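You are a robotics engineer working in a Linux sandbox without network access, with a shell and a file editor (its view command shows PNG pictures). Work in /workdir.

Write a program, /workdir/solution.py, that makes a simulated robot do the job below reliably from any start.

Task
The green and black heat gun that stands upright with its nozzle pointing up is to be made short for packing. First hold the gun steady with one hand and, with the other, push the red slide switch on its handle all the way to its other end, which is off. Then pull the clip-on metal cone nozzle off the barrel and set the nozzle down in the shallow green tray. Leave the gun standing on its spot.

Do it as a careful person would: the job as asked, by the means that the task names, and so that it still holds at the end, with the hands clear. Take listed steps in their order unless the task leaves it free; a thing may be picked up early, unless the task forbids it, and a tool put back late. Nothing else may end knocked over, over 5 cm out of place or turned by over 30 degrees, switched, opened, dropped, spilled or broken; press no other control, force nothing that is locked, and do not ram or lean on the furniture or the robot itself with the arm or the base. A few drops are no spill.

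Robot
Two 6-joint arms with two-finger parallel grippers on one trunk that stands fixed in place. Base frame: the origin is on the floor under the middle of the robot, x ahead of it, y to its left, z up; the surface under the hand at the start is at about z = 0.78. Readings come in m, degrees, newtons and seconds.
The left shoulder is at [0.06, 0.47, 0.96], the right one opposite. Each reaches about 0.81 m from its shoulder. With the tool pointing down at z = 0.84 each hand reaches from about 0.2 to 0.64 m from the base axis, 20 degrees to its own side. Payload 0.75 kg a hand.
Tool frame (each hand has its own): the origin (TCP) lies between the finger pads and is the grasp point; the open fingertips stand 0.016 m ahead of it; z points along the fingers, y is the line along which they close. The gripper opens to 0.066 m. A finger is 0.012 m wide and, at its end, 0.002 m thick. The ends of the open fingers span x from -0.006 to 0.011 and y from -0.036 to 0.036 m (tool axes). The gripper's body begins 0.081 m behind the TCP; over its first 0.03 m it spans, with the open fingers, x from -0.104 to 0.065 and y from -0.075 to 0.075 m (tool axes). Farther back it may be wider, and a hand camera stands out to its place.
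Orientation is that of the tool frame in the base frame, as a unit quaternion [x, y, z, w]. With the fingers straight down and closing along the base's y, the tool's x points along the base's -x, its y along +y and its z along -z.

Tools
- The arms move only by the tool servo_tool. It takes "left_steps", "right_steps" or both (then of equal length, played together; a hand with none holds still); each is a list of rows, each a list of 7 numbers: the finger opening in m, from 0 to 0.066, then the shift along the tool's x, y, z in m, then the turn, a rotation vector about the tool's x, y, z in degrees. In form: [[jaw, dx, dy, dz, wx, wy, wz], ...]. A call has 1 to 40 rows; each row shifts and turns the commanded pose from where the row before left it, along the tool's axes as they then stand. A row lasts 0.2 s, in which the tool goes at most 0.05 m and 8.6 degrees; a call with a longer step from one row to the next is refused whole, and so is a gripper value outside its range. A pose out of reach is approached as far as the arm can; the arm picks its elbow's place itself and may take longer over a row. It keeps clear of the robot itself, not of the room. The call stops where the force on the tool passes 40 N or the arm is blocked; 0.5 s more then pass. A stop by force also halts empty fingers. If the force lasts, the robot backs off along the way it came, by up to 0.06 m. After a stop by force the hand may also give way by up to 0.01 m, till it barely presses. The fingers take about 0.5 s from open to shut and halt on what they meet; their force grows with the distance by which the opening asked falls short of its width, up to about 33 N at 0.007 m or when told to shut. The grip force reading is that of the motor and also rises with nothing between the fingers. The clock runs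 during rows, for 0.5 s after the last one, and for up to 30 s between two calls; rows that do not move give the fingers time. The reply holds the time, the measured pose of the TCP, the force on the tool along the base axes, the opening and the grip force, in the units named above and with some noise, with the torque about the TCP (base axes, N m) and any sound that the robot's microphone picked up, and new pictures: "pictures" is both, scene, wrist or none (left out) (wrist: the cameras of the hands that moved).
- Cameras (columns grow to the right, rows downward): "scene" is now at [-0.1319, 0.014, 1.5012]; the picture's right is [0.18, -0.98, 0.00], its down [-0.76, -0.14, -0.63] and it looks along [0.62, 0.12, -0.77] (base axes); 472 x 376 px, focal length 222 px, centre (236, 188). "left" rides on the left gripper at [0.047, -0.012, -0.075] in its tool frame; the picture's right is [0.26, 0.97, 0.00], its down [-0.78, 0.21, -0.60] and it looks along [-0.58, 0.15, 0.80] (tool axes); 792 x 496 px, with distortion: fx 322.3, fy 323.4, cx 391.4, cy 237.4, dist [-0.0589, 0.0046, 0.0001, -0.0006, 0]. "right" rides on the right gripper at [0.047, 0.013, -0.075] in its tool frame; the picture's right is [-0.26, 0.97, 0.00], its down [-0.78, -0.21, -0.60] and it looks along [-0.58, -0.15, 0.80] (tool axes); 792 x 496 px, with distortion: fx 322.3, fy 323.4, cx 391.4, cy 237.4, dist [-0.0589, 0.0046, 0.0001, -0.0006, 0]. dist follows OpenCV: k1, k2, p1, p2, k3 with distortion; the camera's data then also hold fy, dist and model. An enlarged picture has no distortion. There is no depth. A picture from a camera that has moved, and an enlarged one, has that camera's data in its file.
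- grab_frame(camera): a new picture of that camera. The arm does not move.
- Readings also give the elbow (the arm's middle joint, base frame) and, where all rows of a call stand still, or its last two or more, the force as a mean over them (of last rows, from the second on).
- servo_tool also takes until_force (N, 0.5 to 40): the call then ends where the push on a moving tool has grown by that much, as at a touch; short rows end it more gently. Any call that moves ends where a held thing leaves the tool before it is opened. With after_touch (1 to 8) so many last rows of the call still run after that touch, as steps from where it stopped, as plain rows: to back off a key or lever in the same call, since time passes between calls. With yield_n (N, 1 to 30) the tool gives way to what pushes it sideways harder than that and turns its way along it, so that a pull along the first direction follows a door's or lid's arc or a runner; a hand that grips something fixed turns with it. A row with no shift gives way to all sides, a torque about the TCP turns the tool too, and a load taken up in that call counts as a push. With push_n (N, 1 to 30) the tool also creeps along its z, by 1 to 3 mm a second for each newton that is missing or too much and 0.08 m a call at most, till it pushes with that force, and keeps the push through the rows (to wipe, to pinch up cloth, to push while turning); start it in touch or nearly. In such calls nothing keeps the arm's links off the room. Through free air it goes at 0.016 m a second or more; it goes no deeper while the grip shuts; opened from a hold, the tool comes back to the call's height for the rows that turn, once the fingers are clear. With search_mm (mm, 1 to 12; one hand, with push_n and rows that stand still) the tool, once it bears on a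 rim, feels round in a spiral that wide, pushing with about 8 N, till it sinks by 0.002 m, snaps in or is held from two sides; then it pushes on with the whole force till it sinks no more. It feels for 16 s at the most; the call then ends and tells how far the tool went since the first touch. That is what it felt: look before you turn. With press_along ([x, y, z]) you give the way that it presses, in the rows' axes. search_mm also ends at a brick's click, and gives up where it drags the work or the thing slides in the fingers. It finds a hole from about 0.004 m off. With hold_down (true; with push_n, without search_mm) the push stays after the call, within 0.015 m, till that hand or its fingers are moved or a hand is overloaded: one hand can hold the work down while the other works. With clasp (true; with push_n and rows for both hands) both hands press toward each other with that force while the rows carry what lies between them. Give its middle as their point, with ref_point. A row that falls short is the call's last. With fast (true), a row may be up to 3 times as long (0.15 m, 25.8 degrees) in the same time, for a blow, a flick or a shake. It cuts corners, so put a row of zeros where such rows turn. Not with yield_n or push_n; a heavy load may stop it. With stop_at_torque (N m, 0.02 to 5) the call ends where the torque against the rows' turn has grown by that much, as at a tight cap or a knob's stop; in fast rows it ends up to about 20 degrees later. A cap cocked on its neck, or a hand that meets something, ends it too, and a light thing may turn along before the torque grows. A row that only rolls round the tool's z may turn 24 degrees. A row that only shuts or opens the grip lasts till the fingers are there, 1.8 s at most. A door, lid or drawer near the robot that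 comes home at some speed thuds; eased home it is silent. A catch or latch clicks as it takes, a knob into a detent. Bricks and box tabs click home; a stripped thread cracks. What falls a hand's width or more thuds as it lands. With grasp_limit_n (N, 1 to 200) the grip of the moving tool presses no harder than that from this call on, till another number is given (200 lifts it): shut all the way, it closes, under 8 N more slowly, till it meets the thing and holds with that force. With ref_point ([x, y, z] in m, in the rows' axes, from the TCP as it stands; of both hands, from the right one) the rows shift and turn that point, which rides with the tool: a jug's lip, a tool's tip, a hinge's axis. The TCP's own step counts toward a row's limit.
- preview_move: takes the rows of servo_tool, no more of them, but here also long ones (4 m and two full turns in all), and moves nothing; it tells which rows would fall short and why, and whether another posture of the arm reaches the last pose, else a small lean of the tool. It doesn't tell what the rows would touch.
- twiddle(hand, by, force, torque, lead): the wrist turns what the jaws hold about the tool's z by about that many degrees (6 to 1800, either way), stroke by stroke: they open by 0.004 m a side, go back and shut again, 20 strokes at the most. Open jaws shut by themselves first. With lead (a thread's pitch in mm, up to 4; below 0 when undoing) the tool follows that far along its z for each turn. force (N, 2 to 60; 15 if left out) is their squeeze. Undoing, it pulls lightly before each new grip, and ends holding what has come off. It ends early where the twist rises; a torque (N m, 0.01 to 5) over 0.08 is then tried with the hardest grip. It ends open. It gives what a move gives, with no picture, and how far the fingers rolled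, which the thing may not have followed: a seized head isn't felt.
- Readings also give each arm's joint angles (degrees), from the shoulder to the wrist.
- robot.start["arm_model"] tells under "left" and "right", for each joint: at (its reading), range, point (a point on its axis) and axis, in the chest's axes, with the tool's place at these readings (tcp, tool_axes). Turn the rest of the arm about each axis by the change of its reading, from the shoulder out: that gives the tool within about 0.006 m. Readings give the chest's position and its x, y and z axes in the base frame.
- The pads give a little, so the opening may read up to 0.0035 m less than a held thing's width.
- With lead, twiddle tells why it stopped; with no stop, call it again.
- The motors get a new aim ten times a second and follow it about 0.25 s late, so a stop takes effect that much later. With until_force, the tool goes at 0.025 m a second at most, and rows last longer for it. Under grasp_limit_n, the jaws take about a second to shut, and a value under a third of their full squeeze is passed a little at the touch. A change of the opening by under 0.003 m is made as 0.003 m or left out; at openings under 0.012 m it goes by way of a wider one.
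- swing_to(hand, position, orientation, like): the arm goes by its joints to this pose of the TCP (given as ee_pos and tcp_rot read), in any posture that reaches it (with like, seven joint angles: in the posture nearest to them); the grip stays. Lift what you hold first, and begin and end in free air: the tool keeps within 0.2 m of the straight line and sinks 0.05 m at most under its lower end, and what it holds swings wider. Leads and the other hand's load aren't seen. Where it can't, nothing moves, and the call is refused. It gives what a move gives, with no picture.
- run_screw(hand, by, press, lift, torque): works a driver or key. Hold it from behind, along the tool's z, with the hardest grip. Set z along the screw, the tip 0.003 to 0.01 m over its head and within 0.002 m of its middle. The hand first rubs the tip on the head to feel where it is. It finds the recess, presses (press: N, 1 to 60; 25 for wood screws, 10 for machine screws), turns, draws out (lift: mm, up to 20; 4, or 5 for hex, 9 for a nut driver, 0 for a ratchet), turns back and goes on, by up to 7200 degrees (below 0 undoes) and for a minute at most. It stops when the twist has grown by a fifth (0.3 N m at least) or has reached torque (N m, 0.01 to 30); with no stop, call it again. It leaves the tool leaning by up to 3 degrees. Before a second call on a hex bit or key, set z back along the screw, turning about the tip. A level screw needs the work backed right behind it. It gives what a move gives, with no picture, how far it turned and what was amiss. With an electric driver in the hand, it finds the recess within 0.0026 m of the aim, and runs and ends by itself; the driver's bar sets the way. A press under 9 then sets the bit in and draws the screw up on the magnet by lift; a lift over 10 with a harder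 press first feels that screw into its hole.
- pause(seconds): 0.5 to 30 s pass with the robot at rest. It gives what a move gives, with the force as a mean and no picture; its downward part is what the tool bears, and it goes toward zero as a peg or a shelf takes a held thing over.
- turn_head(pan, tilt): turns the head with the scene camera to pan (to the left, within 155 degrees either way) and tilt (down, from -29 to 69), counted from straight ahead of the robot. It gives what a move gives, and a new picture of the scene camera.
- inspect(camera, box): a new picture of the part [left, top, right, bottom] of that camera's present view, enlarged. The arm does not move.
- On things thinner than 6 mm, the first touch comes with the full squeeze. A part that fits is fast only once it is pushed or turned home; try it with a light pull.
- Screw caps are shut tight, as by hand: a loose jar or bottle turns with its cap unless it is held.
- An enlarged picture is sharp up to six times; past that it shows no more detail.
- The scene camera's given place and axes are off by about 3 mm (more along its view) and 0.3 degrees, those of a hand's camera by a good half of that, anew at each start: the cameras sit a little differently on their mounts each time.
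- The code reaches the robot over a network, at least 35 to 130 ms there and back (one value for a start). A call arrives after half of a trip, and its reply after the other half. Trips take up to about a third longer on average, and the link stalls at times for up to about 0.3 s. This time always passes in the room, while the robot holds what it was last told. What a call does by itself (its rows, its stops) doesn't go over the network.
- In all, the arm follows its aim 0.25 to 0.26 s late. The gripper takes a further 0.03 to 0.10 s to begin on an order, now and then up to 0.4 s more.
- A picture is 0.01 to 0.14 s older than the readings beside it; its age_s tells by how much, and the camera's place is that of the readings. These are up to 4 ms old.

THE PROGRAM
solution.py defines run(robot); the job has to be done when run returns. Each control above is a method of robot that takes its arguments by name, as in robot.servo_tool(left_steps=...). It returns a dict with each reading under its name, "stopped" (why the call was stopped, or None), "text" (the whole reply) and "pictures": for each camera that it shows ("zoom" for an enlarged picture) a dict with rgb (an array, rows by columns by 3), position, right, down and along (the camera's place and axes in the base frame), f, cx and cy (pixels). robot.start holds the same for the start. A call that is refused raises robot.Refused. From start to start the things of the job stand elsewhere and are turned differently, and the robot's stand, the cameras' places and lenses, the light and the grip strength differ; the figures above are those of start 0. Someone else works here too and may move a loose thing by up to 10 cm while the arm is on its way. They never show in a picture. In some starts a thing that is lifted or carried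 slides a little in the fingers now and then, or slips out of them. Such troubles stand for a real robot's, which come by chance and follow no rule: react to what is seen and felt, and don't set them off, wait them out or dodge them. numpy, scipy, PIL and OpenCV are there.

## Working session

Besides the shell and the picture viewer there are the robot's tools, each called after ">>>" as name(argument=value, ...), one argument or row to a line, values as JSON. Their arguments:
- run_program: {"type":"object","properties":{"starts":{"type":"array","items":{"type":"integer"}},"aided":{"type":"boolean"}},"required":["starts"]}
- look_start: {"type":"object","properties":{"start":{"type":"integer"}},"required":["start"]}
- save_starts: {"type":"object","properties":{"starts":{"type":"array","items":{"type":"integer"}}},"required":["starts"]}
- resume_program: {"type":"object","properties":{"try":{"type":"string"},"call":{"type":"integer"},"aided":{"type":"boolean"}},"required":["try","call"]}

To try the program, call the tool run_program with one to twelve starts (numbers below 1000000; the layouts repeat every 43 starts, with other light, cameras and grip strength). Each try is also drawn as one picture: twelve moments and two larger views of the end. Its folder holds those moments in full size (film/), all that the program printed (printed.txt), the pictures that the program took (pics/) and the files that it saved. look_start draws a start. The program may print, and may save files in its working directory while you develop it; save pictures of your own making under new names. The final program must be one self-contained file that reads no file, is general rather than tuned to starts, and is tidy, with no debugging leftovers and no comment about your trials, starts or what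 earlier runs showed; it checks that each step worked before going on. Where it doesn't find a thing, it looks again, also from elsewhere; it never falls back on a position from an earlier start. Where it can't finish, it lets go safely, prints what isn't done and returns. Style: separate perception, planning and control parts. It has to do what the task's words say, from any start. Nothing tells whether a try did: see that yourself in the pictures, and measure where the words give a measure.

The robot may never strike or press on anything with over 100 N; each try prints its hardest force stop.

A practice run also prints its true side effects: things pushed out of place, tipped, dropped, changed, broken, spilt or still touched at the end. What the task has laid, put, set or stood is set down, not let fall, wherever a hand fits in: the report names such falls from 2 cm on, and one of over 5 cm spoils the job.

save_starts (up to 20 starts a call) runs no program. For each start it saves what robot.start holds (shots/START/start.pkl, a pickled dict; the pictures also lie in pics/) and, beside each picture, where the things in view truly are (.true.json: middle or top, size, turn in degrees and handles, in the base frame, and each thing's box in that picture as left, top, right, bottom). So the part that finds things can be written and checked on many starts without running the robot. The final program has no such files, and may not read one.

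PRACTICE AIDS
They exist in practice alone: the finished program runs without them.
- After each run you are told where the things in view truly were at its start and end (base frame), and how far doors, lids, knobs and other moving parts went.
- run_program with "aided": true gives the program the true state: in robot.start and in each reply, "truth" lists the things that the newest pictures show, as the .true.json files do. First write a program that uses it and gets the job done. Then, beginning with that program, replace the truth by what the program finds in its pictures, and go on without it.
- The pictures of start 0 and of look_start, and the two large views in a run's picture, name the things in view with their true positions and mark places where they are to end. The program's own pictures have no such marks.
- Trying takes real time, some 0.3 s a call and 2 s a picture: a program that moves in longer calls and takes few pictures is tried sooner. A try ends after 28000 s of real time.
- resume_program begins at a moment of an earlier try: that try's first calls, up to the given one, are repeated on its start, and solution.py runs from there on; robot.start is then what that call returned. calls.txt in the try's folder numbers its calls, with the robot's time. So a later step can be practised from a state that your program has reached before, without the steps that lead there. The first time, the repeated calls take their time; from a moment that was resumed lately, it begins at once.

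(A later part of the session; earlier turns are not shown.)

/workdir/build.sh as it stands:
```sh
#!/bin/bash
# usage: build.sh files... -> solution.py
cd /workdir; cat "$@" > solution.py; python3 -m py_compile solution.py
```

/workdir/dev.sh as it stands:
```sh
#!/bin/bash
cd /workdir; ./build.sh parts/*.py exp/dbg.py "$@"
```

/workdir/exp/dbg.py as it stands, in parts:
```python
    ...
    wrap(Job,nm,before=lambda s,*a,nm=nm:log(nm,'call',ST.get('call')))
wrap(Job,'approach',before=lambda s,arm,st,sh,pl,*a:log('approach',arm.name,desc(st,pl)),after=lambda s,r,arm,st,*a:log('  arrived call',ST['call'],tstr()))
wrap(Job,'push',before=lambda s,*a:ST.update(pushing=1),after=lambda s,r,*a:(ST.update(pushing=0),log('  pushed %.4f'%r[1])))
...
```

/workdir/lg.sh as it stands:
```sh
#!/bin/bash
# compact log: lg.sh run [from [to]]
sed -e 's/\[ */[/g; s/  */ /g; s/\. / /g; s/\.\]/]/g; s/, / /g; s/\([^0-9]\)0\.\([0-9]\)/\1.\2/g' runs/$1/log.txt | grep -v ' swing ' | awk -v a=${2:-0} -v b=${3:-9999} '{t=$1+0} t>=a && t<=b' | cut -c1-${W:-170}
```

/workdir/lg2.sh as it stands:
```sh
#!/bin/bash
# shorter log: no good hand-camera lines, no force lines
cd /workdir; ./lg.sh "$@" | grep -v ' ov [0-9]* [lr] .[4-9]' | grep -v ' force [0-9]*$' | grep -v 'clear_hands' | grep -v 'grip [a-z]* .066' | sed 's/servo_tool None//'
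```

>>> run_program(
  starts=[5,12,14,0,1,8],
  aided=true,
)

```text
start 5: the program crashed; ended at 5 s after 4 calls; force stops 0; side effects: none; picture: runs/026_start5/film.png
truly, at the start (base frame, m): standing heat gun middle [0.436, -0.087, 0.906], turned -167.0 degrees; standing heat gun switch middle [0.434, -0.076, 0.868], slid to 0.016 (shut 0.0, open 0.016); clip-on cone nozzle middle [0.451, -0.15, 1.046], turned -167.0 degrees; passed tray top [0.437, 0.3, 0.784], turned 6.0 degrees; passed tray middle [0.437, 0.3, 0.795], turned 6.0 degrees
truly, at the end (base frame, m): standing heat gun middle [0.436, -0.087, 0.906], turned -167.0 degrees; standing heat gun switch middle [0.434, -0.076, 0.868], slid to 0.016 (shut 0.0, open 0.016); clip-on cone nozzle middle [0.451, -0.15, 1.046], turned -167.0 degrees; passed tray top [0.437, 0.3, 0.784], turned 6.0 degrees; parts tray middle [0.44, -0.55, 0.84], turned 89.0 degrees
truly, parts that move: standing heat gun switch slides from 0 (shut) to 16 (open) mm: 16 at the start, 16 to 16 on the way, 16 at the end
Traceback (most recent call last):
  File "solution.py", line 1856, in run
    try: (globals().get('experiment') or _run)(Spy(robot))
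         ~~~~~~~~~~~~~~~~~~~~~~~~~~~~~~~~~~~~~^^^^^^^^^^^^
  File "solution.py", line 1736, in run
    trouble = job.attempt(job.switch_off)
  File "solution.py", line 1719, in attempt
    step()
    ~~~~^^
  File "solution.py", line 1781, in g
    r=f(self,*a,**k)
  File "solution.py", line 1781, in g
    r=f(self,*a,**k)
  File "solution.py", line 1545, in switch_off
    arm, stance = self.begin_work([switch_pushes, nozzle_pulls])
                  ~~~~~~~~~~~~~~~^^^^^^^^^^^^^^^^^^^^^^^^^^^^^^^
  File "solution.py", line 1536, in begin_work
    arm = self.steady_gun(tasks)
  File "solution.py", line 1527, in steady_gun
    self.grasp_gun(name, stance, self.HOLD_DOWN)
    ~~~~~~~~~~~~~~^^^^^^^^^^^^^^^^^^^^^^^^^^^^^^
  File "solution.py", line 1480, in grasp_gun
    gun = self.approach(arm, stance, self.gun_shape(), self.world.gun, leeway=(4, 1.3, 2.5))
  File "solution.py", line 1780, in g
    if before: before(self,*a,**k)
               ~~~~~~^^^^^^^^^^^^^
TypeError: <lambda>() got an unexpected keyword argument 'leeway'

start 12: the program crashed; ended at 4 s after 4 calls; force stops 0; side effects: none; picture: runs/026_start12/film.png
truly, at the start (base frame, m): standing heat gun middle [0.395, -0.225, 0.906], turned -176.0 degrees; standing heat gun switch middle [0.395, -0.214, 0.868], slid to 0.016 (shut 0.0, open 0.016); clip-on cone nozzle middle [0.4, -0.29, 1.046], turned -176.0 degrees; passed tray top [0.423, 0.177, 0.784], turned -83.0 degrees; parts tray middle [0.39, -0.611, 0.84], turned 89.0 degrees
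truly, at the end (base frame, m): standing heat gun middle [0.395, -0.225, 0.906], turned -176.0 degrees; standing heat gun switch middle [0.395, -0.214, 0.868], slid to 0.016 (shut 0.0, open 0.016); clip-on cone nozzle middle [0.4, -0.29, 1.046], turned -176.0 degrees; passed tray top [0.423, 0.177, 0.784], turned -83.0 degrees; parts tray middle [0.39, -0.611, 0.84], turned 89.0 degrees
truly, parts that move: standing heat gun switch slides from 0 (shut) to 16 (open) mm: 16 at the start, 16 to 16 on the way, 16 at the end
Traceback (most recent call last):
  File "solution.py", line 1856, in run
    try: (globals().get('experiment') or _run)(Spy(robot))
         ~~~~~~~~~~~~~~~~~~~~~~~~~~~~~~~~~~~~~^^^^^^^^^^^^
  File "solution.py", line 1736, in run
    trouble = job.attempt(job.switch_off)
  File "solution.py", line 1719, in attempt
    step()
    ~~~~^^
  File "solution.py", line 1781, in g
    r=f(self,*a,**k)
  File "solution.py", line 1781, in g
    r=f(self,*a,**k)
  File "solution.py", line 1545, in switch_off
    arm, stance = self.begin_work([switch_pushes, nozzle_pulls])
                  ~~~~~~~~~~~~~~~^^^^^^^^^^^^^^^^^^^^^^^^^^^^^^^
  File "solution.py", line 1536, in begin_work
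    arm = self.steady_gun(tasks)
  File "solution.py", line 1523, in steady_gun
    self.shift_gun(place)
    ~~~~~~~~~~~~~~^^^^^^^
  File "solution.py", line 1781, in g
    r=f(self,*a,**k)
  File "solution.py", line 1501, in shift_gun
    self.grasp_gun(name, stance, 0)
    ~~~~~~~~~~~~~~^^^^^^^^^^^^^^^^^
  File "solution.py", line 1480, in grasp_gun
    gun = self.approach(arm, stance, self.gun_shape(), self.world.gun, leeway=(4, 1.3, 2.5))
  File "solution.py", line 1780, in g
    if before: before(self,*a,**k)
               ~~~~~~^^^^^^^^^^^^^
TypeError: <lambda>() got an unexpected keyword argument 'leeway'

start 14: the program crashed; ended at 4 s after 4 calls; force stops 0; side effects: none; picture: runs/026_start14/film.png
truly, at the start (base frame, m): standing heat gun middle [0.308, -0.183, 0.906], turned 43.0 degrees; standing heat gun switch middle [0.315, -0.191, 0.868], slid to 0.016 (shut 0.0, open 0.016); clip-on cone nozzle middle [0.264, -0.135, 1.046], turned 43.0 degrees; passed tray top [0.361, 0.173, 0.784], turned -168.0 degrees
truly, at the end (base frame, m): standing heat gun middle [0.308, -0.183, 0.906], turned 43.0 degrees; standing heat gun switch middle [0.315, -0.191, 0.868], slid to 0.016 (shut 0.0, open 0.016); clip-on cone nozzle middle [0.264, -0.135, 1.046], turned 43.0 degrees; passed tray top [0.361, 0.173, 0.784], turned -168.0 degrees
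truly, parts that move: standing heat gun switch slides from 0 (shut) to 16 (open) mm: 16 at the start, 16 to 16 on the way, 16 at the end
Traceback (most recent call last):
  File "solution.py", line 1856, in run
    try: (globals().get('experiment') or _run)(Spy(robot))
         ~~~~~~~~~~~~~~~~~~~~~~~~~~~~~~~~~~~~~^^^^^^^^^^^^
  File "solution.py", line 1736, in run
    trouble = job.attempt(job.switch_off)
  File "solution.py", line 1719, in attempt
    step()
    ~~~~^^
  File "solution.py", line 1781, in g
    r=f(self,*a,**k)
  File "solution.py", line 1781, in g
    r=f(self,*a,**k)
  File "solution.py", line 1545, in switch_off
    arm, stance = self.begin_work([switch_pushes, nozzle_pulls])
                  ~~~~~~~~~~~~~~~^^^^^^^^^^^^^^^^^^^^^^^^^^^^^^^
  File "solution.py", line 1536, in begin_work
    arm = self.steady_gun(tasks)
  File "solution.py", line 1527, in steady_gun
    self.grasp_gun(name, stance, self.HOLD_DOWN)
    ~~~~~~~~~~~~~~^^^^^^^^^^^^^^^^^^^^^^^^^^^^^^
  File "solution.py", line 1480, in grasp_gun
    gun = self.approach(arm, stance, self.gun_shape(), self.world.gun, leeway=(4, 1.3, 2.5))
  File "solution.py", line 1780, in g
    if before: before(self,*a,**k)
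               ~~~~~~^^^^^^^^^^^^^
TypeError: <lambda>() got an unexpected keyword argument 'leeway'

start 0: the program crashed; ended at 5 s after 4 calls; force stops 0; side effects: none; picture: runs/026_start0/film.png
truly, at the start (base frame, m): standing heat gun middle [0.431, -0.027, 0.906], turned -74.0 degrees; standing heat gun switch middle [0.42, -0.03, 0.868], slid to 0.016 (shut 0.0, open 0.016); clip-on cone nozzle middle [0.493, -0.009, 1.046], turned -74.0 degrees; passed tray top [0.36, 0.246, 0.784], turned 5.0 degrees; passed tray middle [0.36, 0.246, 0.795], turned 5.0 degrees
truly, at the end (base frame, m): standing heat gun middle [0.431, -0.027, 0.906], turned -74.0 degrees; standing heat gun switch middle [0.42, -0.03, 0.868], slid to 0.016 (shut 0.0, open 0.016); clip-on cone nozzle middle [0.493, -0.009, 1.046], turned -74.0 degrees; passed tray top [0.36, 0.246, 0.784], turned 5.0 degrees; parts tray middle [0.39, -0.419, 0.84], turned 89.0 degrees
truly, parts that move: standing heat gun switch slides from 0 (shut) to 16 (open) mm: 16 at the start, 16 to 16 on the way, 16 at the end
Traceback (most recent call last):
  File "solution.py", line 1856, in run
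    try: (globals().get('experiment') or _run)(Spy(robot))
         ~~~~~~~~~~~~~~~~~~~~~~~~~~~~~~~~~~~~~^^^^^^^^^^^^
  File "solution.py", line 1736, in run
    trouble = job.attempt(job.switch_off)
  File "solution.py", line 1719, in attempt
    step()
    ~~~~^^
  File "solution.py", line 1781, in g
    r=f(self,*a,**k)
  File "solution.py", line 1781, in g
    r=f(self,*a,**k)
  File "solution.py", line 1545, in switch_off
    arm, stance = self.begin_work([switch_pushes, nozzle_pulls])
                  ~~~~~~~~~~~~~~~^^^^^^^^^^^^^^^^^^^^^^^^^^^^^^^
  File "solution.py", line 1536, in begin_work
    arm = self.steady_gun(tasks)
  File "solution.py", line 1527, in steady_gun
    self.grasp_gun(name, stance, self.HOLD_DOWN)
    ~~~~~~~~~~~~~~^^^^^^^^^^^^^^^^^^^^^^^^^^^^^^
  File "solution.py", line 1480, in grasp_gun
    gun = self.approach(arm, stance, self.gun_shape(), self.world.gun, leeway=(4, 1.3, 2.5))
  File "solution.py", line 1780, in g
    if before: before(self,*a,**k)
               ~~~~~~^^^^^^^^^^^^^
TypeError: <lambda>() got an unexpected keyword argument 'leeway'

start 1: the program crashed; ended at 4 s after 4 calls; force stops 0; side effects: none; picture: runs/026_start1/film.png
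truly, at the start (base frame, m): standing heat gun middle [0.406, -0.252, 0.906], turned -3.0 degrees; standing heat gun switch middle [0.406, -0.263, 0.868], slid to 0.016 (shut 0.0, open 0.016); clip-on cone nozzle middle [0.41, -0.187, 1.046], turned -3.0 degrees; passed tray top [0.384, 0.221, 0.784], turned 40.0 degrees
truly, at the end (base frame, m): standing heat gun middle [0.406, -0.252, 0.906], turned -3.0 degrees; standing heat gun switch middle [0.406, -0.263, 0.868], slid to 0.016 (shut 0.0, open 0.016); clip-on cone nozzle middle [0.41, -0.187, 1.046], turned -3.0 degrees; passed tray top [0.384, 0.221, 0.784], turned 40.0 degrees; parts tray middle [0.44, -0.569, 0.84], turned 89.0 degrees
truly, parts that move: standing heat gun switch slides from 0 (shut) to 16 (open) mm: 16 at the start, 16 to 16 on the way, 16 at the end
Traceback (most recent call last):
  File "solution.py", line 1856, in run
    try: (globals().get('experiment') or _run)(Spy(robot))
         ~~~~~~~~~~~~~~~~~~~~~~~~~~~~~~~~~~~~~^^^^^^^^^^^^
  File "solution.py", line 1736, in run
    trouble = job.attempt(job.switch_off)
  File "solution.py", line 1719, in attempt
    step()
    ~~~~^^
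  File "solution.py", line 1781, in g
    r=f(self,*a,**k)
  File "solution.py", line 1781, in g
    r=f(self,*a,**k)
  File "solution.py", line 1545, in switch_off
    arm, stance = self.begin_work([switch_pushes, nozzle_pulls])
                  ~~~~~~~~~~~~~~~^^^^^^^^^^^^^^^^^^^^^^^^^^^^^^^
  File "solution.py", line 1536, in begin_work
    arm = self.steady_gun(tasks)
  File "solution.py", line 1527, in steady_gun
    self.grasp_gun(name, stance, self.HOLD_DOWN)
    ~~~~~~~~~~~~~~^^^^^^^^^^^^^^^^^^^^^^^^^^^^^^
  File "solution.py", line 1480, in grasp_gun
    gun = self.approach(arm, stance, self.gun_shape(), self.world.gun, leeway=(4, 1.3, 2.5))
  File "solution.py", line 1780, in g
    if before: before(self,*a,**k)
               ~~~~~~^^^^^^^^^^^^^
TypeError: <lambda>() got an unexpected keyword argument 'leeway'

start 8: the program crashed; ended at 3 s after 4 calls; force stops 0; side effects: none; picture: runs/026_start8/film.png
truly, at the start (base frame, m): standing heat gun middle [0.327, -0.29, 0.906], turned -160.0 degrees; standing heat gun switch middle [0.324, -0.28, 0.868], slid to 0.016 (shut 0.0, open 0.016); clip-on cone nozzle middle [0.35, -0.351, 1.046], turned -160.0 degrees; passed tray top [0.371, -0.007, 0.784], turned 142.0 degrees; parts tray middle [0.39, -0.663, 0.84], turned 89.0 degrees
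truly, at the end (base frame, m): standing heat gun middle [0.327, -0.29, 0.906], turned -160.0 degrees; standing heat gun switch middle [0.324, -0.28, 0.868], slid to 0.016 (shut 0.0, open 0.016); clip-on cone nozzle middle [0.35, -0.351, 1.046], turned -160.0 degrees; passed tray top [0.371, -0.007, 0.784], turned 142.0 degrees; parts tray middle [0.39, -0.663, 0.84], turned 89.0 degrees
truly, parts that move: standing heat gun switch slides from 0 (shut) to 16 (open) mm: 16 at the start, 16 to 16 on the way, 16 at the end
Traceback (most recent call last):
  File "solution.py", line 1856, in run
    try: (globals().get('experiment') or _run)(Spy(robot))
         ~~~~~~~~~~~~~~~~~~~~~~~~~~~~~~~~~~~~~^^^^^^^^^^^^
  File "solution.py", line 1736, in run
    trouble = job.attempt(job.switch_off)
  File "solution.py", line 1719, in attempt
    step()
    ~~~~^^
  File "solution.py", line 1781, in g
    r=f(self,*a,**k)
  File "solution.py", line 1781, in g
    r=f(self,*a,**k)
  File "solution.py", line 1545, in switch_off
    arm, stance = self.begin_work([switch_pushes, nozzle_pulls])
                  ~~~~~~~~~~~~~~~^^^^^^^^^^^^^^^^^^^^^^^^^^^^^^^
  File "solution.py", line 1536, in begin_work
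    arm = self.steady_gun(tasks)
  File "solution.py", line 1523, in steady_gun
    self.shift_gun(place)
    ~~~~~~~~~~~~~~^^^^^^^
  File "solution.py", line 1781, in g
    r=f(self,*a,**k)
  File "solution.py", line 1501, in shift_gun
    self.grasp_gun(name, stance, 0)
    ~~~~~~~~~~~~~~^^^^^^^^^^^^^^^^^
  File "solution.py", line 1480, in grasp_gun
    gun = self.approach(arm, stance, self.gun_shape(), self.world.gun, leeway=(4, 1.3, 2.5))
  File "solution.py", line 1780, in g
    if before: before(self,*a,**k)
               ~~~~~~^^^^^^^^^^^^^
TypeError: <lambda>() got an unexpected keyword argument 'leeway'
```

```bash
cd /workdir && sed -i 's/before=lambda s,arm,st,sh,pl,\*a:/before=lambda s,arm,st,sh,pl,*a,**k:/; s/after=lambda s,r,arm,st,\*a:/after=lambda s,r,arm,st,*a,**k:/' exp/dbg.py && grep -n "wrap(Job,'approach'" exp/dbg.py && ./dev.sh
```

```text
70:wrap(Job,'approach',before=lambda s,arm,st,sh,pl,*a,**k:log('approach',arm.name,desc(st,pl)),after=lambda s,r,arm,st,*a,**k:log('  arrived call',ST['call'],tstr()))
```

>>> run_program(
  starts=[5],
  aided=true,
)

```text
start 5: the program ran to its end; ended at 139 s after 143 calls; force stops 0; side effects: none; picture: runs/027_start5/film.png
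truly, at the start (base frame, m): standing heat gun middle [0.436, -0.087, 0.906], turned -167.0 degrees; standing heat gun switch middle [0.434, -0.076, 0.868], slid to 0.016 (shut 0.0, open 0.016); clip-on cone nozzle middle [0.451, -0.15, 1.046], turned -167.0 degrees; passed tray top [0.437, 0.3, 0.784], turned 6.0 degrees; passed tray middle [0.437, 0.3, 0.795], turned 6.0 degrees
truly, at the end (base frame, m): standing heat gun middle [0.436, -0.088, 0.906], turned -167.0 degrees; standing heat gun switch middle [0.437, -0.092, 0.874], slid to 0.0 (shut 0.0, open 0.016); clip-on cone nozzle middle [0.493, 0.328, 0.814], turned -62.0 degrees; passed tray top [0.436, 0.3, 0.784], turned 6.0 degrees; parts tray middle [0.44, -0.55, 0.84], turned 89.0 degrees
truly, parts that move: standing heat gun switch slides from 0 (shut) to 16 (open) mm: 16 at the start, -0 to 16 on the way, 0 at the end
```

>>> run_program(
  starts=[12,14,0,1,8,6],
  aided=true,
)

```text
start 12: the program ran to its end; ended at 240 s after 223 calls; force stops 0; side effects: none; picture: runs/028_start12/film.png
truly, at the start (base frame, m): standing heat gun middle [0.395, -0.225, 0.906], turned -176.0 degrees; standing heat gun switch middle [0.395, -0.214, 0.868], slid to 0.016 (shut 0.0, open 0.016); clip-on cone nozzle middle [0.4, -0.29, 1.046], turned -176.0 degrees; passed tray top [0.423, 0.177, 0.784], turned -83.0 degrees; parts tray middle [0.39, -0.611, 0.84], turned 89.0 degrees
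truly, at the end (base frame, m): standing heat gun middle [0.397, -0.227, 0.906], turned -177.0 degrees; standing heat gun switch middle [0.397, -0.231, 0.874], slid to 0.0 (shut 0.0, open 0.016); clip-on cone nozzle middle [0.397, 0.131, 0.814], turned 154.0 degrees; passed tray top [0.422, 0.178, 0.784], turned -83.0 degrees; parts tray middle [0.39, -0.611, 0.84], turned 89.0 degrees
truly, parts that move: standing heat gun switch slides from 0 (shut) to 16 (open) mm: 16 at the start, -0 to 16 on the way, 0 at the end

start 14: the program ran to its end; ended at 218 s after 221 calls; force stops 0; side effects: none; picture: runs/028_start14/film.png
truly, at the start (base frame, m): standing heat gun middle [0.308, -0.183, 0.906], turned 43.0 degrees; standing heat gun switch middle [0.315, -0.191, 0.868], slid to 0.016 (shut 0.0, open 0.016); clip-on cone nozzle middle [0.264, -0.135, 1.046], turned 43.0 degrees; passed tray top [0.361, 0.173, 0.784], turned -168.0 degrees
truly, at the end (base frame, m): standing heat gun middle [0.306, -0.182, 0.906], turned 47.0 degrees; clip-on cone nozzle middle [0.406, 0.206, 0.814], turned -173.0 degrees; passed tray top [0.357, 0.181, 0.784], turned -168.0 degrees
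truly, parts that move: standing heat gun switch slides from 0 (shut) to 16 (open) mm: 16 at the start, -0 to 16 on the way, 0 at the end

start 0: the program ran to its end; ended at 137 s after 138 calls; force stops 0; side effects: none; picture: runs/028_start0/film.png
truly, at the start (base frame, m): standing heat gun middle [0.431, -0.027, 0.906], turned -74.0 degrees; standing heat gun switch middle [0.42, -0.03, 0.868], slid to 0.016 (shut 0.0, open 0.016); clip-on cone nozzle middle [0.493, -0.009, 1.046], turned -74.0 degrees; passed tray top [0.36, 0.246, 0.784], turned 5.0 degrees; passed tray middle [0.36, 0.246, 0.795], turned 5.0 degrees
truly, at the end (base frame, m): standing heat gun middle [0.43, -0.03, 0.906], turned -74.0 degrees; standing heat gun switch middle [0.434, -0.029, 0.874], slid to 0.0 (shut 0.0, open 0.016); clip-on cone nozzle middle [0.389, 0.249, 0.814], turned 22.0 degrees; passed tray top [0.36, 0.246, 0.784], turned 5.0 degrees; parts tray middle [0.39, -0.419, 0.84], turned 89.0 degrees
truly, parts that move: standing heat gun switch slides from 0 (shut) to 16 (open) mm: 16 at the start, 0 to 16 on the way, 0 at the end

start 1: the program ran to its end; ended at 180 s after 169 calls; force stops 0; side effects: none; picture: runs/028_start1/film.png
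truly, at the start (base frame, m): standing heat gun middle [0.406, -0.252, 0.906], turned -3.0 degrees; standing heat gun switch middle [0.406, -0.263, 0.868], slid to 0.016 (shut 0.0, open 0.016); clip-on cone nozzle middle [0.41, -0.187, 1.046], turned -3.0 degrees; passed tray top [0.384, 0.221, 0.784], turned 40.0 degrees
truly, at the end (base frame, m): standing heat gun middle [0.411, -0.249, 0.906], turned -3.0 degrees; standing heat gun switch middle [0.411, -0.245, 0.874], slid to 0.0 (shut 0.0, open 0.016); clip-on cone nozzle middle [0.371, 0.171, 0.814], turned -47.0 degrees; passed tray top [0.383, 0.22, 0.784], turned 40.0 degrees; parts tray middle [0.44, -0.569, 0.84], turned 89.0 degrees
truly, parts that move: standing heat gun switch slides from 0 (shut) to 16 (open) mm: 16 at the start, 0 to 16 on the way, 0 at the end

start 8: the program ran to its end; ended at 292 s after 266 calls; force stops 1, the hardest at 40 N; side effects: none; picture: runs/028_start8/film.png
truly, at the start (base frame, m): standing heat gun middle [0.327, -0.29, 0.906], turned -160.0 degrees; standing heat gun switch middle [0.324, -0.28, 0.868], slid to 0.016 (shut 0.0, open 0.016); clip-on cone nozzle middle [0.35, -0.351, 1.046], turned -160.0 degrees; passed tray top [0.371, -0.007, 0.784], turned 142.0 degrees; parts tray middle [0.39, -0.663, 0.84], turned 89.0 degrees
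truly, at the end (base frame, m): standing heat gun middle [0.322, -0.286, 0.906], turned -159.0 degrees; standing heat gun switch middle [0.324, -0.29, 0.874], slid to 0.0 (shut 0.0, open 0.016); clip-on cone nozzle middle [0.431, -0.016, 0.814], turned 142.0 degrees; passed tray top [0.372, -0.007, 0.784], turned 142.0 degrees; parts tray middle [0.39, -0.663, 0.84], turned 89.0 degrees
truly, parts that move: standing heat gun switch slides from 0 (shut) to 16 (open) mm: 16 at the start, -0 to 16 on the way, 0 at the end
trouble: the right arm was stopped: stopped in row 6 (right hand): the force on the tool passed its limit at 40 N (the readings are from after the stop); the commanded pose is now the measured one

start 6: the program ran to its end; ended at 156 s after 151 calls; force stops 0; side effects: none; picture: runs/028_start6/film.png
truly, at the start (base frame, m): standing heat gun middle [0.324, -0.109, 0.906], turned -110.0 degrees; standing heat gun switch middle [0.314, -0.105, 0.868], slid to 0.016 (shut 0.0, open 0.016); clip-on cone nozzle middle [0.385, -0.131, 1.046], turned -110.0 degrees; passed tray top [0.386, 0.171, 0.784], turned 177.0 degrees
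truly, at the end (base frame, m): standing heat gun middle [0.325, -0.111, 0.906], turned -110.0 degrees; standing heat gun switch middle [0.328, -0.112, 0.874], slid to 0.0 (shut 0.0, open 0.016); clip-on cone nozzle middle [0.438, 0.172, 0.814], turned -30.0 degrees; passed tray top [0.389, 0.169, 0.784], turned 176.0 degrees; parts tray middle [0.39, -0.441, 0.84], turned 89.0 degrees
truly, parts that move: standing heat gun switch slides from 0 (shut) to 16 (open) mm: 16 at the start, -0 to 16 on the way, 0 at the end
```

```bash
cd /workdir && ./lg2.sh 027_start5
```

```text
 3.8 survey call 2
 4.9 scene ov 1 .76 199 [.4577 -.1478] yaw 192.8 g[.436 -.087 .906] y-167.0 t0 sw.016 n[.451 -.15 1.046] t0
 4.9 switch_off call 4
 4.9 approach right .5(az39 p-0 r0) q[39 21 128 0 -60 0]
 4.9 fingers [.3 -2.3 -.1] 72
 15.9 fingers [.2 -2.1 -1.6] 67
 24.6 arrived call 23 g[.436 -.087 .906] y-167.0 t0 sw.016 n[.451 -.15 1.046] t0
 26.1 grip right .0 .057 26.6 g[.436 -.087 .906] y-167.0 t0 sw.016 n[.451 -.15 1.046] t0
 27.2 press right [-0 -0 -10] z .9628 [2 2 12] .057 g[.436 -.087 .906] y-167.0 t0 sw.016 n[.451 -.15 1.047] t0
 27.2 scene ov 8 .72 162 [.4579 -.1482] yaw 192.8 g[.436 -.087 .906] y-167.0 t0 sw.016 n[.451 -.15 1.047] t0
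 27.2 approach left .2(az-32 p25 r-120) q[64 44 83 77 -29 60]
 27.2 fingers [4.2 .8 -3.4] 76
 32.3 fingers [3.7 -.6 -2.9] 80
 34.0 grip left .0 .0 18.7 g[.436 -.087 .906] y-167.0 t0 sw.016 n[.451 -.15 1.046] t0
 40.9 arrived call 42 g[.436 -.087 .906] y-167.0 t0 sw.016 n[.451 -.15 1.046] t0
 44.8 switch seen .0005 g[.436 -.087 .906] y-167.0 t0 sw.0156 n[.451 -.15 1.046] t0
 47.3 ! 51  click
 48.6 switch seen .0075 g[.436 -.087 .906] y-167.0 t0 sw.0074 n[.451 -.15 1.046] t0
 51.3 ! 57  click
 51.3 ov 21 l .35 64 4 [-.8 -.5 .6] [.2 .1 -.2] F [-8 19 6] g[.436 -.087 .906] y-167.0 t0 sw-.0 n[.451 -.151 1.046] t0
 52.6 ov 22 l .37 67 4 [-.3 -.3 .2] [.3 -.3 .1] F [-8 24 6] g[.436 -.088 .906] y-167.0 t0 sw-.0 n[.451 -.151 1.046] t0
 52.6 switch seen .016 g[.436 -.088 .906] y-167.0 t0 sw-.0 n[.451 -.151 1.046] t0
 54.0 ov 23 l .35 64 4 [-.4 -.2 .4] [.1 -.1 .1] F [-7 24 7] g[.437 -.088 .906] y-167.0 t0 sw-.0 n[.451 -.151 1.046] t0
 54.0 switch seen .016 g[.437 -.088 .906] y-167.0 t0 sw-.0 n[.451 -.151 1.046] t0
 54.0 pushed .0170
 58.3 switch seen .0155 g[.437 -.088 .906] y-167.0 t0 sw.0 n[.451 -.151 1.046] t0
 58.3 pull_nozzle call 65
 58.3 approach left 2.9(az-72 p-0 r0) q[52 42 60 -61 -24 59]
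 60.9 fingers [3.8 -.5 -3 ] 78
 64.1 fingers [2.6 -.1 -2.5] 77
 77.9 arrived call 88 g[.437 -.088 .906] y-167.0 t0 sw.0 n[.451 -.151 1.046] t0
 79.4 grip left .0 .0388 25.6 g[.436 -.088 .906] y-167.0 t0 sw.0 n[.451 -.151 1.046] t0
 80.3 press right [-0 -0 -10] z .9628 [-0 0 9] .057 g[.436 -.088 .906] y-167.0 t0 sw.0 n[.451 -.151 1.046] t0
 81.7 press left [0 0 10] z 1.0395 [2 -1 -6] .0388 g[.437 -.088 .906] y-167.0 t0 sw.0 n[.452 -.151 1.047] t1
 83.1 press left [0 0 12] z 1.0410 [1 -1 -10] .0388 g[.437 -.088 .906] y-167.0 t0 sw.0 n[.452 -.151 1.049] t2
 84.0 press right [-0 -0 -14] z .9626 [4 2 16] .057 g[.437 -.088 .906] y-167.0 t0 sw.0 n[.452 -.151 1.049] t2
 85.4 press left [0 0 14] z 1.0415 [1 -1 -15] .0388 g[.437 -.088 .906] y-167.0 t0 sw.0 n[.452 -.151 1.049] t2
 86.7 press left [0 0 16] z 1.0436 [3 -3 -16] .0388 g[.437 -.088 .906] y-167.0 t0 sw.0 n[.453 -.151 1.051] t3
 87.7 press right [-0 -0 -18] z .9624 [1 -1 16] .057 g[.437 -.088 .906] y-167.0 t0 sw.0 n[.452 -.151 1.053] t3
 89.0 ! 97  pop
 89.0 press left [0 0 18] z 1.0826 [2 -3 -9] .0388 g[.437 -.088 .906] y-167.0 t0 sw.0 n[.451 -.146 1.091] t6
 90.0 press left [0 0 0] z 1.0835 [4 -5 -1] .0388 g[.437 -.088 .906] y-167.0 t0 sw.0 n[.452 -.146 1.092] t6
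 91.0 press right [-0 -0 -5] z .9625 [2 3 2] .057 g[.437 -.088 .906] y-167.0 t0 sw.0 n[.452 -.146 1.092] t6
 94.9 lay_nozzle call 101
 94.9 held ov 32 .72 100 tilt 2 [4.8 .1 7.3] z 1.0838 g[.437 -.088 .906] y-167.0 t0 sw.0 n[.422 -.055 1.091] t0
 94.9 laying 4.0 4.0(az28 p40 r0) q[35 31 118 -87 43 137] [.0478 .0239 .0219]
100.3 held ov 33 .82 111 tilt 40 [5.6 .3 6.2] z .8798 g[.437 -.088 .906] y-167.0 t0 sw.0 n[.513 .333 .889] t38
111.9 touched True [.493 .3297 .8089] .0388 g[.436 -.088 .906] y-167.0 t0 sw.0 n[.512 .334 .82] t34
111.9 held ov 34 .76 103 tilt 36 [5 -.3 5.7] z .8089 g[.436 -.088 .906] y-167.0 t0 sw.0 n[.511 .334 .82] t34
113.2 grip left .0 .0392 6.3 g[.436 -.088 .906] y-167.0 t0 sw.0 n[.501 .331 .817] t9
114.6 held ov 35 .68 108 tilt 4 [4.3 -1.2 4.7] z .7978 g[.436 -.088 .906] y-167.0 t0 sw.0 n[.493 .328 .814] t1
115.8 press left [0 0 0] z .7979 [-4 2 0] .0392 g[.436 -.088 .906] y-167.0 t0 sw.0 n[.493 .328 .814] t1
118.1 press left [0 0 0] z .7982 [-2 2 0] .066 g[.436 -.088 .906] y-167.0 t0 sw.0 n[.493 .328 .814] t0
123.8 press right [0 0 0] z .9627 [-1 -1 0] .057 g[.436 -.088 .906] y-167.0 t0 sw.0 n[.493 .328 .814] t0
124.8 press right [0 0 0] z .9627 [0 0 1] .057 g[.436 -.088 .906] y-167.0 t0 sw.0 n[.493 .328 .814] t0
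134.7 survey call 134
135.8 scene ov 36 .71 153 [.4575 -.1491] yaw 192.3 g[.436 -.088 .906] y-167.0 t0 sw.0 n[.493 .328 .814] t0
135.8 find_nozzle call 136
135.8 nozzle ov 37 .63 77 [.5026 .3314 .8141] [.0003 -.0015 1 ] g[.436 -.088 .906] y-167.0 t0 sw.0 n[.493 .328 .814] t0
135.8 return_gun call 138
135.8 survey call 138
138.6 scene ov 38 .71 153 [.4576 -.1491] yaw 192.3 g[.436 -.088 .906] y-167.0 t0 sw.0 n[.493 .328 .814] t0
138.6 end cpu 12 g[.436 -.088 .906] y-167.0 t0 sw.0 n[.493 .328 .814] t0
```

```bash
cd /workdir && W=150 ./lg2.sh 028_start8 | grep -v fingers | grep -v 'switch seen' | grep -v 'press '; echo; W=150 ./lg2.sh 028_start14 | grep -v fingers | grep -v 'press '
```

```text
 2.0 survey call 2
 3.2 scene ov 1 .72 204 [.3489 -.3462] yaw 200.3 g[.327 -.29 .906] y-160.0 t0 sw.016 n[.35 -.351 1.046] t0
 3.2 switch_off call 4
 3.2 shift_gun call 4
 3.2 approach right .6(az-7 p12 r0) q[56 -4 156 71 -67 -27]
 23.7 arrived call 22 g[.327 -.29 .906] y-160.0 t0 sw.016 n[.35 -.351 1.046] t0
 25.2 grip right .0 .0578 33.0 g[.327 -.291 .906] y-160.0 t0 sw.016 n[.349 -.352 1.047] t0
 26.4 scene ov 8 .75 142 [.349 -.3476] yaw 200.3 g[.327 -.291 .906] y-160.0 t0 sw.016 n[.35 -.352 1.046] t0
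 42.9 ! 37 servo_tool stopped in row 6 (right hand): the force on the tool passed its limit at 40 N (the readings are from after the stop); the comman
 42.9 TROUBLE the right arm was stopped: stopped in row 6 (right hand): the force on the tool passed its limit at 40 N (the readings are from after th
 45.8 touched True [.3701 -.2547 .9834] .0545 g[.328 -.198 .906] y-143.0 t0 sw.016 n[.368 -.25 1.047] t0
 57.7 survey call 47
 58.8 scene ov 9 .71 189 [.3668 -.2458] yaw 216.9 g[.329 -.198 .906] y-143.0 t0 sw.016 n[.368 -.25 1.046] t0
 58.8 switch_off call 49
 58.8 shift_gun call 49
 58.8 approach right .2(az21 p12 r-0) q[50 -1 152 36 -53 -17]
 76.5 arrived call 65 g[.329 -.198 .906] y-143.0 t0 sw.016 n[.368 -.25 1.046] t0
 78.0 grip right .0 .0587 32.9 g[.329 -.199 .906] y-143.0 t0 sw.016 n[.368 -.251 1.047] t0
 79.1 scene ov 16 .66 140 [.3668 -.2467] yaw 216.9 g[.329 -.199 .906] y-143.0 t0 sw.016 n[.368 -.251 1.047] t0
 93.5 touched True [.3974 -.212 .9648] .0587 g[.341 -.182 .906] y-119.0 t0 sw.016 n[.398 -.214 1.047] t0
104.3 survey call 87
105.4 scene ov 17 .70 172 [.3975 -.2089] yaw 241.2 g[.342 -.182 .906] y-119.0 t0 sw.016 n[.398 -.214 1.046] t0
105.4 approach left 3.4(az-79 p-0 r0) q[58 60 50 -47 -28 44]
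124.0 ov 23 l .32 60 4 [-.9 1.1 -2.7] [.4 .2 .4] F [12 -23 -8] 
124.0 arrived call 108 g[.342 -.182 .906] y-119.0 t0 sw.016 n[.398 -.214 1.046] t0
125.6 grip left .0 .0588 32.8 g[.341 -.182 .906] y-119.0 t0 sw.016 n[.398 -.213 1.047] t0
126.9 scene ov 25 .68 123 [.3967 -.2083] yaw 240.8 g[.341 -.181 .906] y-119.0 t0 sw.016 n[.398 -.213 1.046] t0
126.9 approach right .0(az31 p15 r60) q[63 20 150 34 -66 54]
136.4 grip right .0 .0 26.2 g[.341 -.181 .906] y-120.0 t0 sw.016 n[.397 -.213 1.047] t0
146.6 arrived call 133 g[.341 -.181 .906] y-120.0 t0 sw.016 n[.398 -.213 1.047] t0
152.2 ! 140  click
158.9 pushed .0158
162.9 pull_nozzle call 154
162.9 approach right .1(az83 p40 r-0) q[19 -4 104 50 64 -81]
180.9 arrived call 173 g[.35 -.178 .906] y-119.0 t0 sw.0 n[.407 -.209 1.046] t0
182.4 grip right .0 .0391 33.1 g[.35 -.178 .906] y-119.0 t0 sw.0 n[.407 -.209 1.046] t0
189.8 ! 180  pop
196.3 lay_nozzle call 184
196.3 held ov 47 .79 119 tilt 5 [4.8 1.2 6.8] z 1.0737 g[.346 -.179 .906] y-120.0 t0 sw.0 n[.395 -.306 1.084] t3
196.3 laying inf None
208.2 laying .9 .9(az-9 p45 r-0) q[65 51 70 -54 57 104] [-.0494 -.0233 .0217]
213.9 held ov 48 .66 104 tilt 9 [9 .1 8 ] z .8792 g[.344 -.181 .906] y-119.0 t0 sw.0 n[.431 -.019 .889] t7
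225.7 touched True [.4238 -.0122 .8057] .0385 g[.344 -.181 .906] y-119.0 t0 sw.0 n[.432 -.016 .816] t7
225.7 held ov 49 .74 119 tilt 9 [9.6 .2 7.5] z .8057 g[.344 -.181 .906] y-119.0 t0 sw.0 n[.432 -.016 .816] t6
235.2 survey call 213
236.2 scene ov 50 .69 141 [.399 -.2081] yaw 240.5 g[.344 -.181 .906] y-119.0 t0 sw.0 n[.431 -.016 .814] t0
236.2 find_nozzle call 215
236.2 nozzle ov 51 .77 82 [.4289 -.0099 .8139] [-.0005 -.0006 1 ] g[.344 -.181 .906] y-119.0 t0 sw.0 n[.431 -.016 .814] t0
236.2 return_gun call 217
236.2 survey call 217
239.4 scene ov 52 .69 142 [.399 -.2081] yaw 240.6 g[.344 -.181 .906] y-119.0 t0 sw.0 n[.431 -.016 .814] t0
239.4 shift_gun call 219
239.4 approach right .8(az23 p12 r180) q[49 7 142 -146 51 -17]
259.6 arrived call 240 g[.344 -.181 .906] y-119.0 t0 sw.0 n[.431 -.016 .814] t0
261.1 grip right .0 .0588 33.0 g[.343 -.182 .906] y-120.0 t0 sw.0 n[.431 -.016 .814] t0
262.2 scene ov 59 .73 112 [.3977 -.2093] yaw 240.1 g[.343 -.182 .906] y-120.0 t0 sw.0 n[.431 -.016 .814] t0
281.6 touched True [.3408 -.3483 .9469] .0586 g[.322 -.286 .906] y-159.0 t0 sw.0 n[.431 -.016 .814] t0
290.3 survey call 263
291.4 scene ov 60 .75 169 [.344 -.3424] yaw 200.5 g[.322 -.286 .906] y-159.0 t0 sw.0 n[.431 -.016 .814] t0
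291.4 end cpu 26 g[.322 -.286 .906] y-159.0 t0 sw.0 n[.431 -.016 .814] t0

 2.4 survey call 2
 3.5 scene ov 1 .69 162 [.268 -.134] yaw 42.5 g[.308 -.183 .906] y43.0 t0 sw.016 n[.264 -.135 1.046] t0
 3.5 switch_off call 4
 3.5 approach left .3(az-86 p12 r-0) q[65 34 93 -43 -31 34]
 26.7 arrived call 27 g[.308 -.183 .906] y43.0 t0 sw.016 n[.264 -.135 1.046] t0
 28.2 grip left .0 .0583 33.6 g[.307 -.183 .906] y43.0 t0 sw.016 n[.263 -.135 1.046] t0
 29.4 scene ov 8 .68 131 [.2669 -.1341] yaw 42.7 g[.307 -.183 .906] y43.0 t0 sw.016 n[.263 -.135 1.047] t0
 29.4 approach right .0(az148 p45 r-160) q[27 28 99 38 82 65]
 33.8 grip right .0 .0 24.3 g[.307 -.183 .906] y43.0 t0 sw.016 n[.263 -.135 1.047] t0
 51.8 arrived call 58 g[.307 -.181 .906] y44.0 t0 sw.016 n[.262 -.134 1.046] t0
 58.5 switch seen None g[.305 -.177 .906] y47.0 t0 sw.0093 n[.258 -.132 1.046] t0
 59.8 ! 69  click
 61.1 pushed .0241
 68.5 switch seen .006 g[.297 -.18 .906] y46.0 t0 sw.0088 n[.251 -.134 1.047] t0
 84.5 switch seen .008 g[.297 -.18 .906] y46.0 t0 sw.0077 n[.251 -.134 1.047] t0
 85.8 ! 98  click
 85.8 ov 30 r .37 60 3 [.8 .4 -.2] [-.6 .1 .2] F [-13 -9 2] g[.297 -.18 .906] y46.0 t0 sw-.0 n[.251 -.135 1.047] t0
 87.2 ov 31 r .32 50 4 [0 -.1 -.8] [.2 -.1 .2] F [-8 -11 -2] g[.297 -.18 .906] y46.0 t0 sw-.0 n[.251 -.135 1.047] t0
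 87.2 switch seen .016 g[.297 -.18 .906] y46.0 t0 sw-.0 n[.251 -.135 1.047] t0
 88.6 ov 32 r .32 51 4 [-.5 -.6 .3] [-.3 -.1 -.7] F [-6 -14 -2] g[.297 -.18 .906] y45.0 t0 sw-.0 n[.251 -.135 1.046] t0
 88.6 switch seen .0155 g[.297 -.18 .906] y45.0 t0 sw-.0 n[.251 -.135 1.046] t0
 88.6 pushed .0148
 92.8 switch seen .0145 g[.297 -.18 .906] y45.0 t0 sw.0 n[.251 -.135 1.046] t0
 92.8 pull_nozzle call 106
106.6 approach right .2(az43 p-0 r0) q[72 11 150 30 -74 -9]
132.7 arrived call 140 g[.305 -.179 .906] y47.0 t0 sw.0 n[.258 -.134 1.046] t0
134.2 grip right .0 .0567 32.8 g[.305 -.179 .906] y47.0 t0 sw.0 n[.258 -.135 1.047] t0
135.3 scene ov 40 .75 88 [.2616 -.1336] yaw 46.2 g[.305 -.179 .906] y47.0 t0 sw.0 n[.258 -.135 1.047] t0
135.3 approach left .5(az-102 p24 r-0) q[60 26 71 63 43 -74]
154.2 arrived call 166 g[.305 -.18 .906] y47.0 t0 sw.0 n[.258 -.135 1.046] t0
155.7 grip left .0 .0386 33.1 g[.305 -.18 .906] y47.0 t0 sw.0 n[.258 -.135 1.047] t0
163.2 ! 173  pop
169.1 lay_nozzle call 177
169.1 held ov 46 .70 98 tilt 2 [3.8 -.9 5.9] z 1.0748 g[.307 -.182 .906] y46.0 t0 sw.0 n[.281 -.039 1.087] t0
169.1 laying 1.4 1.4(az38 p45 r0) q[56 36 103 -55 60 131] [.0483 .0251 .0213]
175.2 held ov 47 .81 114 tilt 26 [4.4 -.8 5.6] z .8736 g[.307 -.182 .906] y46.0 t0 sw.0 n[.414 .208 .888] t20
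191.9 touched True [.4076 .2062 .8002] .0386 g[.306 -.182 .906] y46.0 t0 sw.0 n[.41 .201 .816] t5
191.9 held ov 48 .81 124 tilt 8 [3.7 -.3 5.8] z .8002 g[.306 -.182 .906] y46.0 t0 sw.0 n[.41 .201 .816] t5
213.7 survey call 212
214.8 scene ov 49 .65 111 [.263 -.1361] yaw 46.7 g[.306 -.182 .906] y47.0 t0 sw.0 n[.406 .206 .814] t0
214.8 find_nozzle call 214
214.8 nozzle ov 50 .68 80 [.4105 .2095 .814 ] [.0001 -.0015 1 ] g[.306 -.182 .906] y47.0 t0 sw.0 n[.406 .206 .814] t0
214.8 return_gun call 216
214.8 survey call 216
217.7 scene ov 51 .62 106 [.2631 -.1361] yaw 46.7 g[.306 -.182 .906] y47.0 t0 sw.0 n[.406 .206 .814] t0
217.7 end cpu 14 g[.306 -.182 .906] y47.0 t0 sw.0 n[.406 .206 .814] t0
```

```bash
cd /workdir && sed -n 22,47p runs/028_start8/calls.txt | cut -c1-260; W=200 ./lg.sh 028_start14 40 70
```

```text
22 23.8 s grab_frame
23 25.2 s servo_tool
24 25.3 s grab_frame
25 26.4 s servo_tool
26 26.5 s inspect
27 28.4 s servo_tool
28 29.6 s servo_tool
29 31.4 s servo_tool
30 33.6 s servo_tool
31 34.8 s servo_tool
32 36.0 s servo_tool
33 37.1 s servo_tool
34 38.9 s servo_tool
35 40.1 s servo_tool
36 41.3 s servo_tool
37 42.9 s servo_tool
38 43.9 s servo_tool
39 44.8 s servo_tool
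40 45.8 s servo_tool
41 46.8 s servo_tool
42 47.8 s servo_tool
43 49.1 s servo_tool
44 51.9 s servo_tool
45 53.5 s swing_to
46 55.7 s swing_to
47 57.7 s swing_to
 43.8 ov 13 r .51 89 1 [.1 1.6 .3] [.3 -.1 .3] F [-8 -14 14] 
 47.8 ov 14 r .53 91 1 [.7 .7 -.1] [-.1 .1 .5] F [14 -14 20] 
 51.8 ov 15 r .58 102 1 [.1 1.4 -.1] [.1 -0 .5] F [-7 -28 24] 
 51.8 arrived call 58 g[.307 -.181 .906] y44.0 t0 sw.016 n[.262 -.134 1.046] t0
 53.1 ov 16 r .48 72 1 [3.2 2.7 2.3] [-.3 .7 2 ] F [-2 -28 20] g[.307 -.178 .906] y46.0 t0 sw.016 n[.261 -.133 1.046] t0
 54.4 ov 17 r .47 69 1 [1.5 1 1.3] [-.3 .4 .3] F [-4 -24 17] g[.307 -.177 .906] y46.0 t0 sw.016 n[.26 -.132 1.046] t0
 55.8 ov 18 r .43 69 1 [-.1 1.2 .9] [-.1 -.7 .5] F [1 -12 3] g[.307 -.177 .906] y46.0 t0 sw.0101 n[.26 -.132 1.046] t0
 57.1 ov 19 r .47 78 1 [-2.8 .3 -3.7] [.6 -.2 .1] F [20 -4 4] g[.305 -.177 .906] y47.0 t0 sw.0101 n[.258 -.132 1.046] t0
 58.5 ov 20 r .49 82 1 [-.6 -.2 -.4] [.1 -.1 -.1] F [27 -6 9] g[.305 -.177 .906] y47.0 t0 sw.0093 n[.258 -.132 1.046] t0
 58.5 switch seen None g[.305 -.177 .906] y47.0 t0 sw.0093 n[.258 -.132 1.046] t0
 58.5 force 2
 59.8 ! 69 servo_tool None click
 59.8 ov 21 r .48 79 1 [-1.5 .1 .3] [.2 -0 .3] F [27 -4 7] g[.303 -.177 .906] y47.0 t0 sw.0092 n[.256 -.133 1.047] t0
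 59.8 force 2
 61.1 ov 22 r .57 85 1 [-1.5 -.4 .9] [-.2 .2 .2] F [23 -0 3] g[.301 -.178 .906] y47.0 t0 sw.0091 n[.254 -.133 1.046] t0
 61.1 pushed .0241
 68.5 ov 23 r .62 74 1 [-4.7 -9.6 .9] [-1.3 -.1 -2 ] F [-17 -6 -1] 
 68.5 switch seen .006 g[.297 -.18 .906] y46.0 t0 sw.0088 n[.251 -.134 1.047] t0
```

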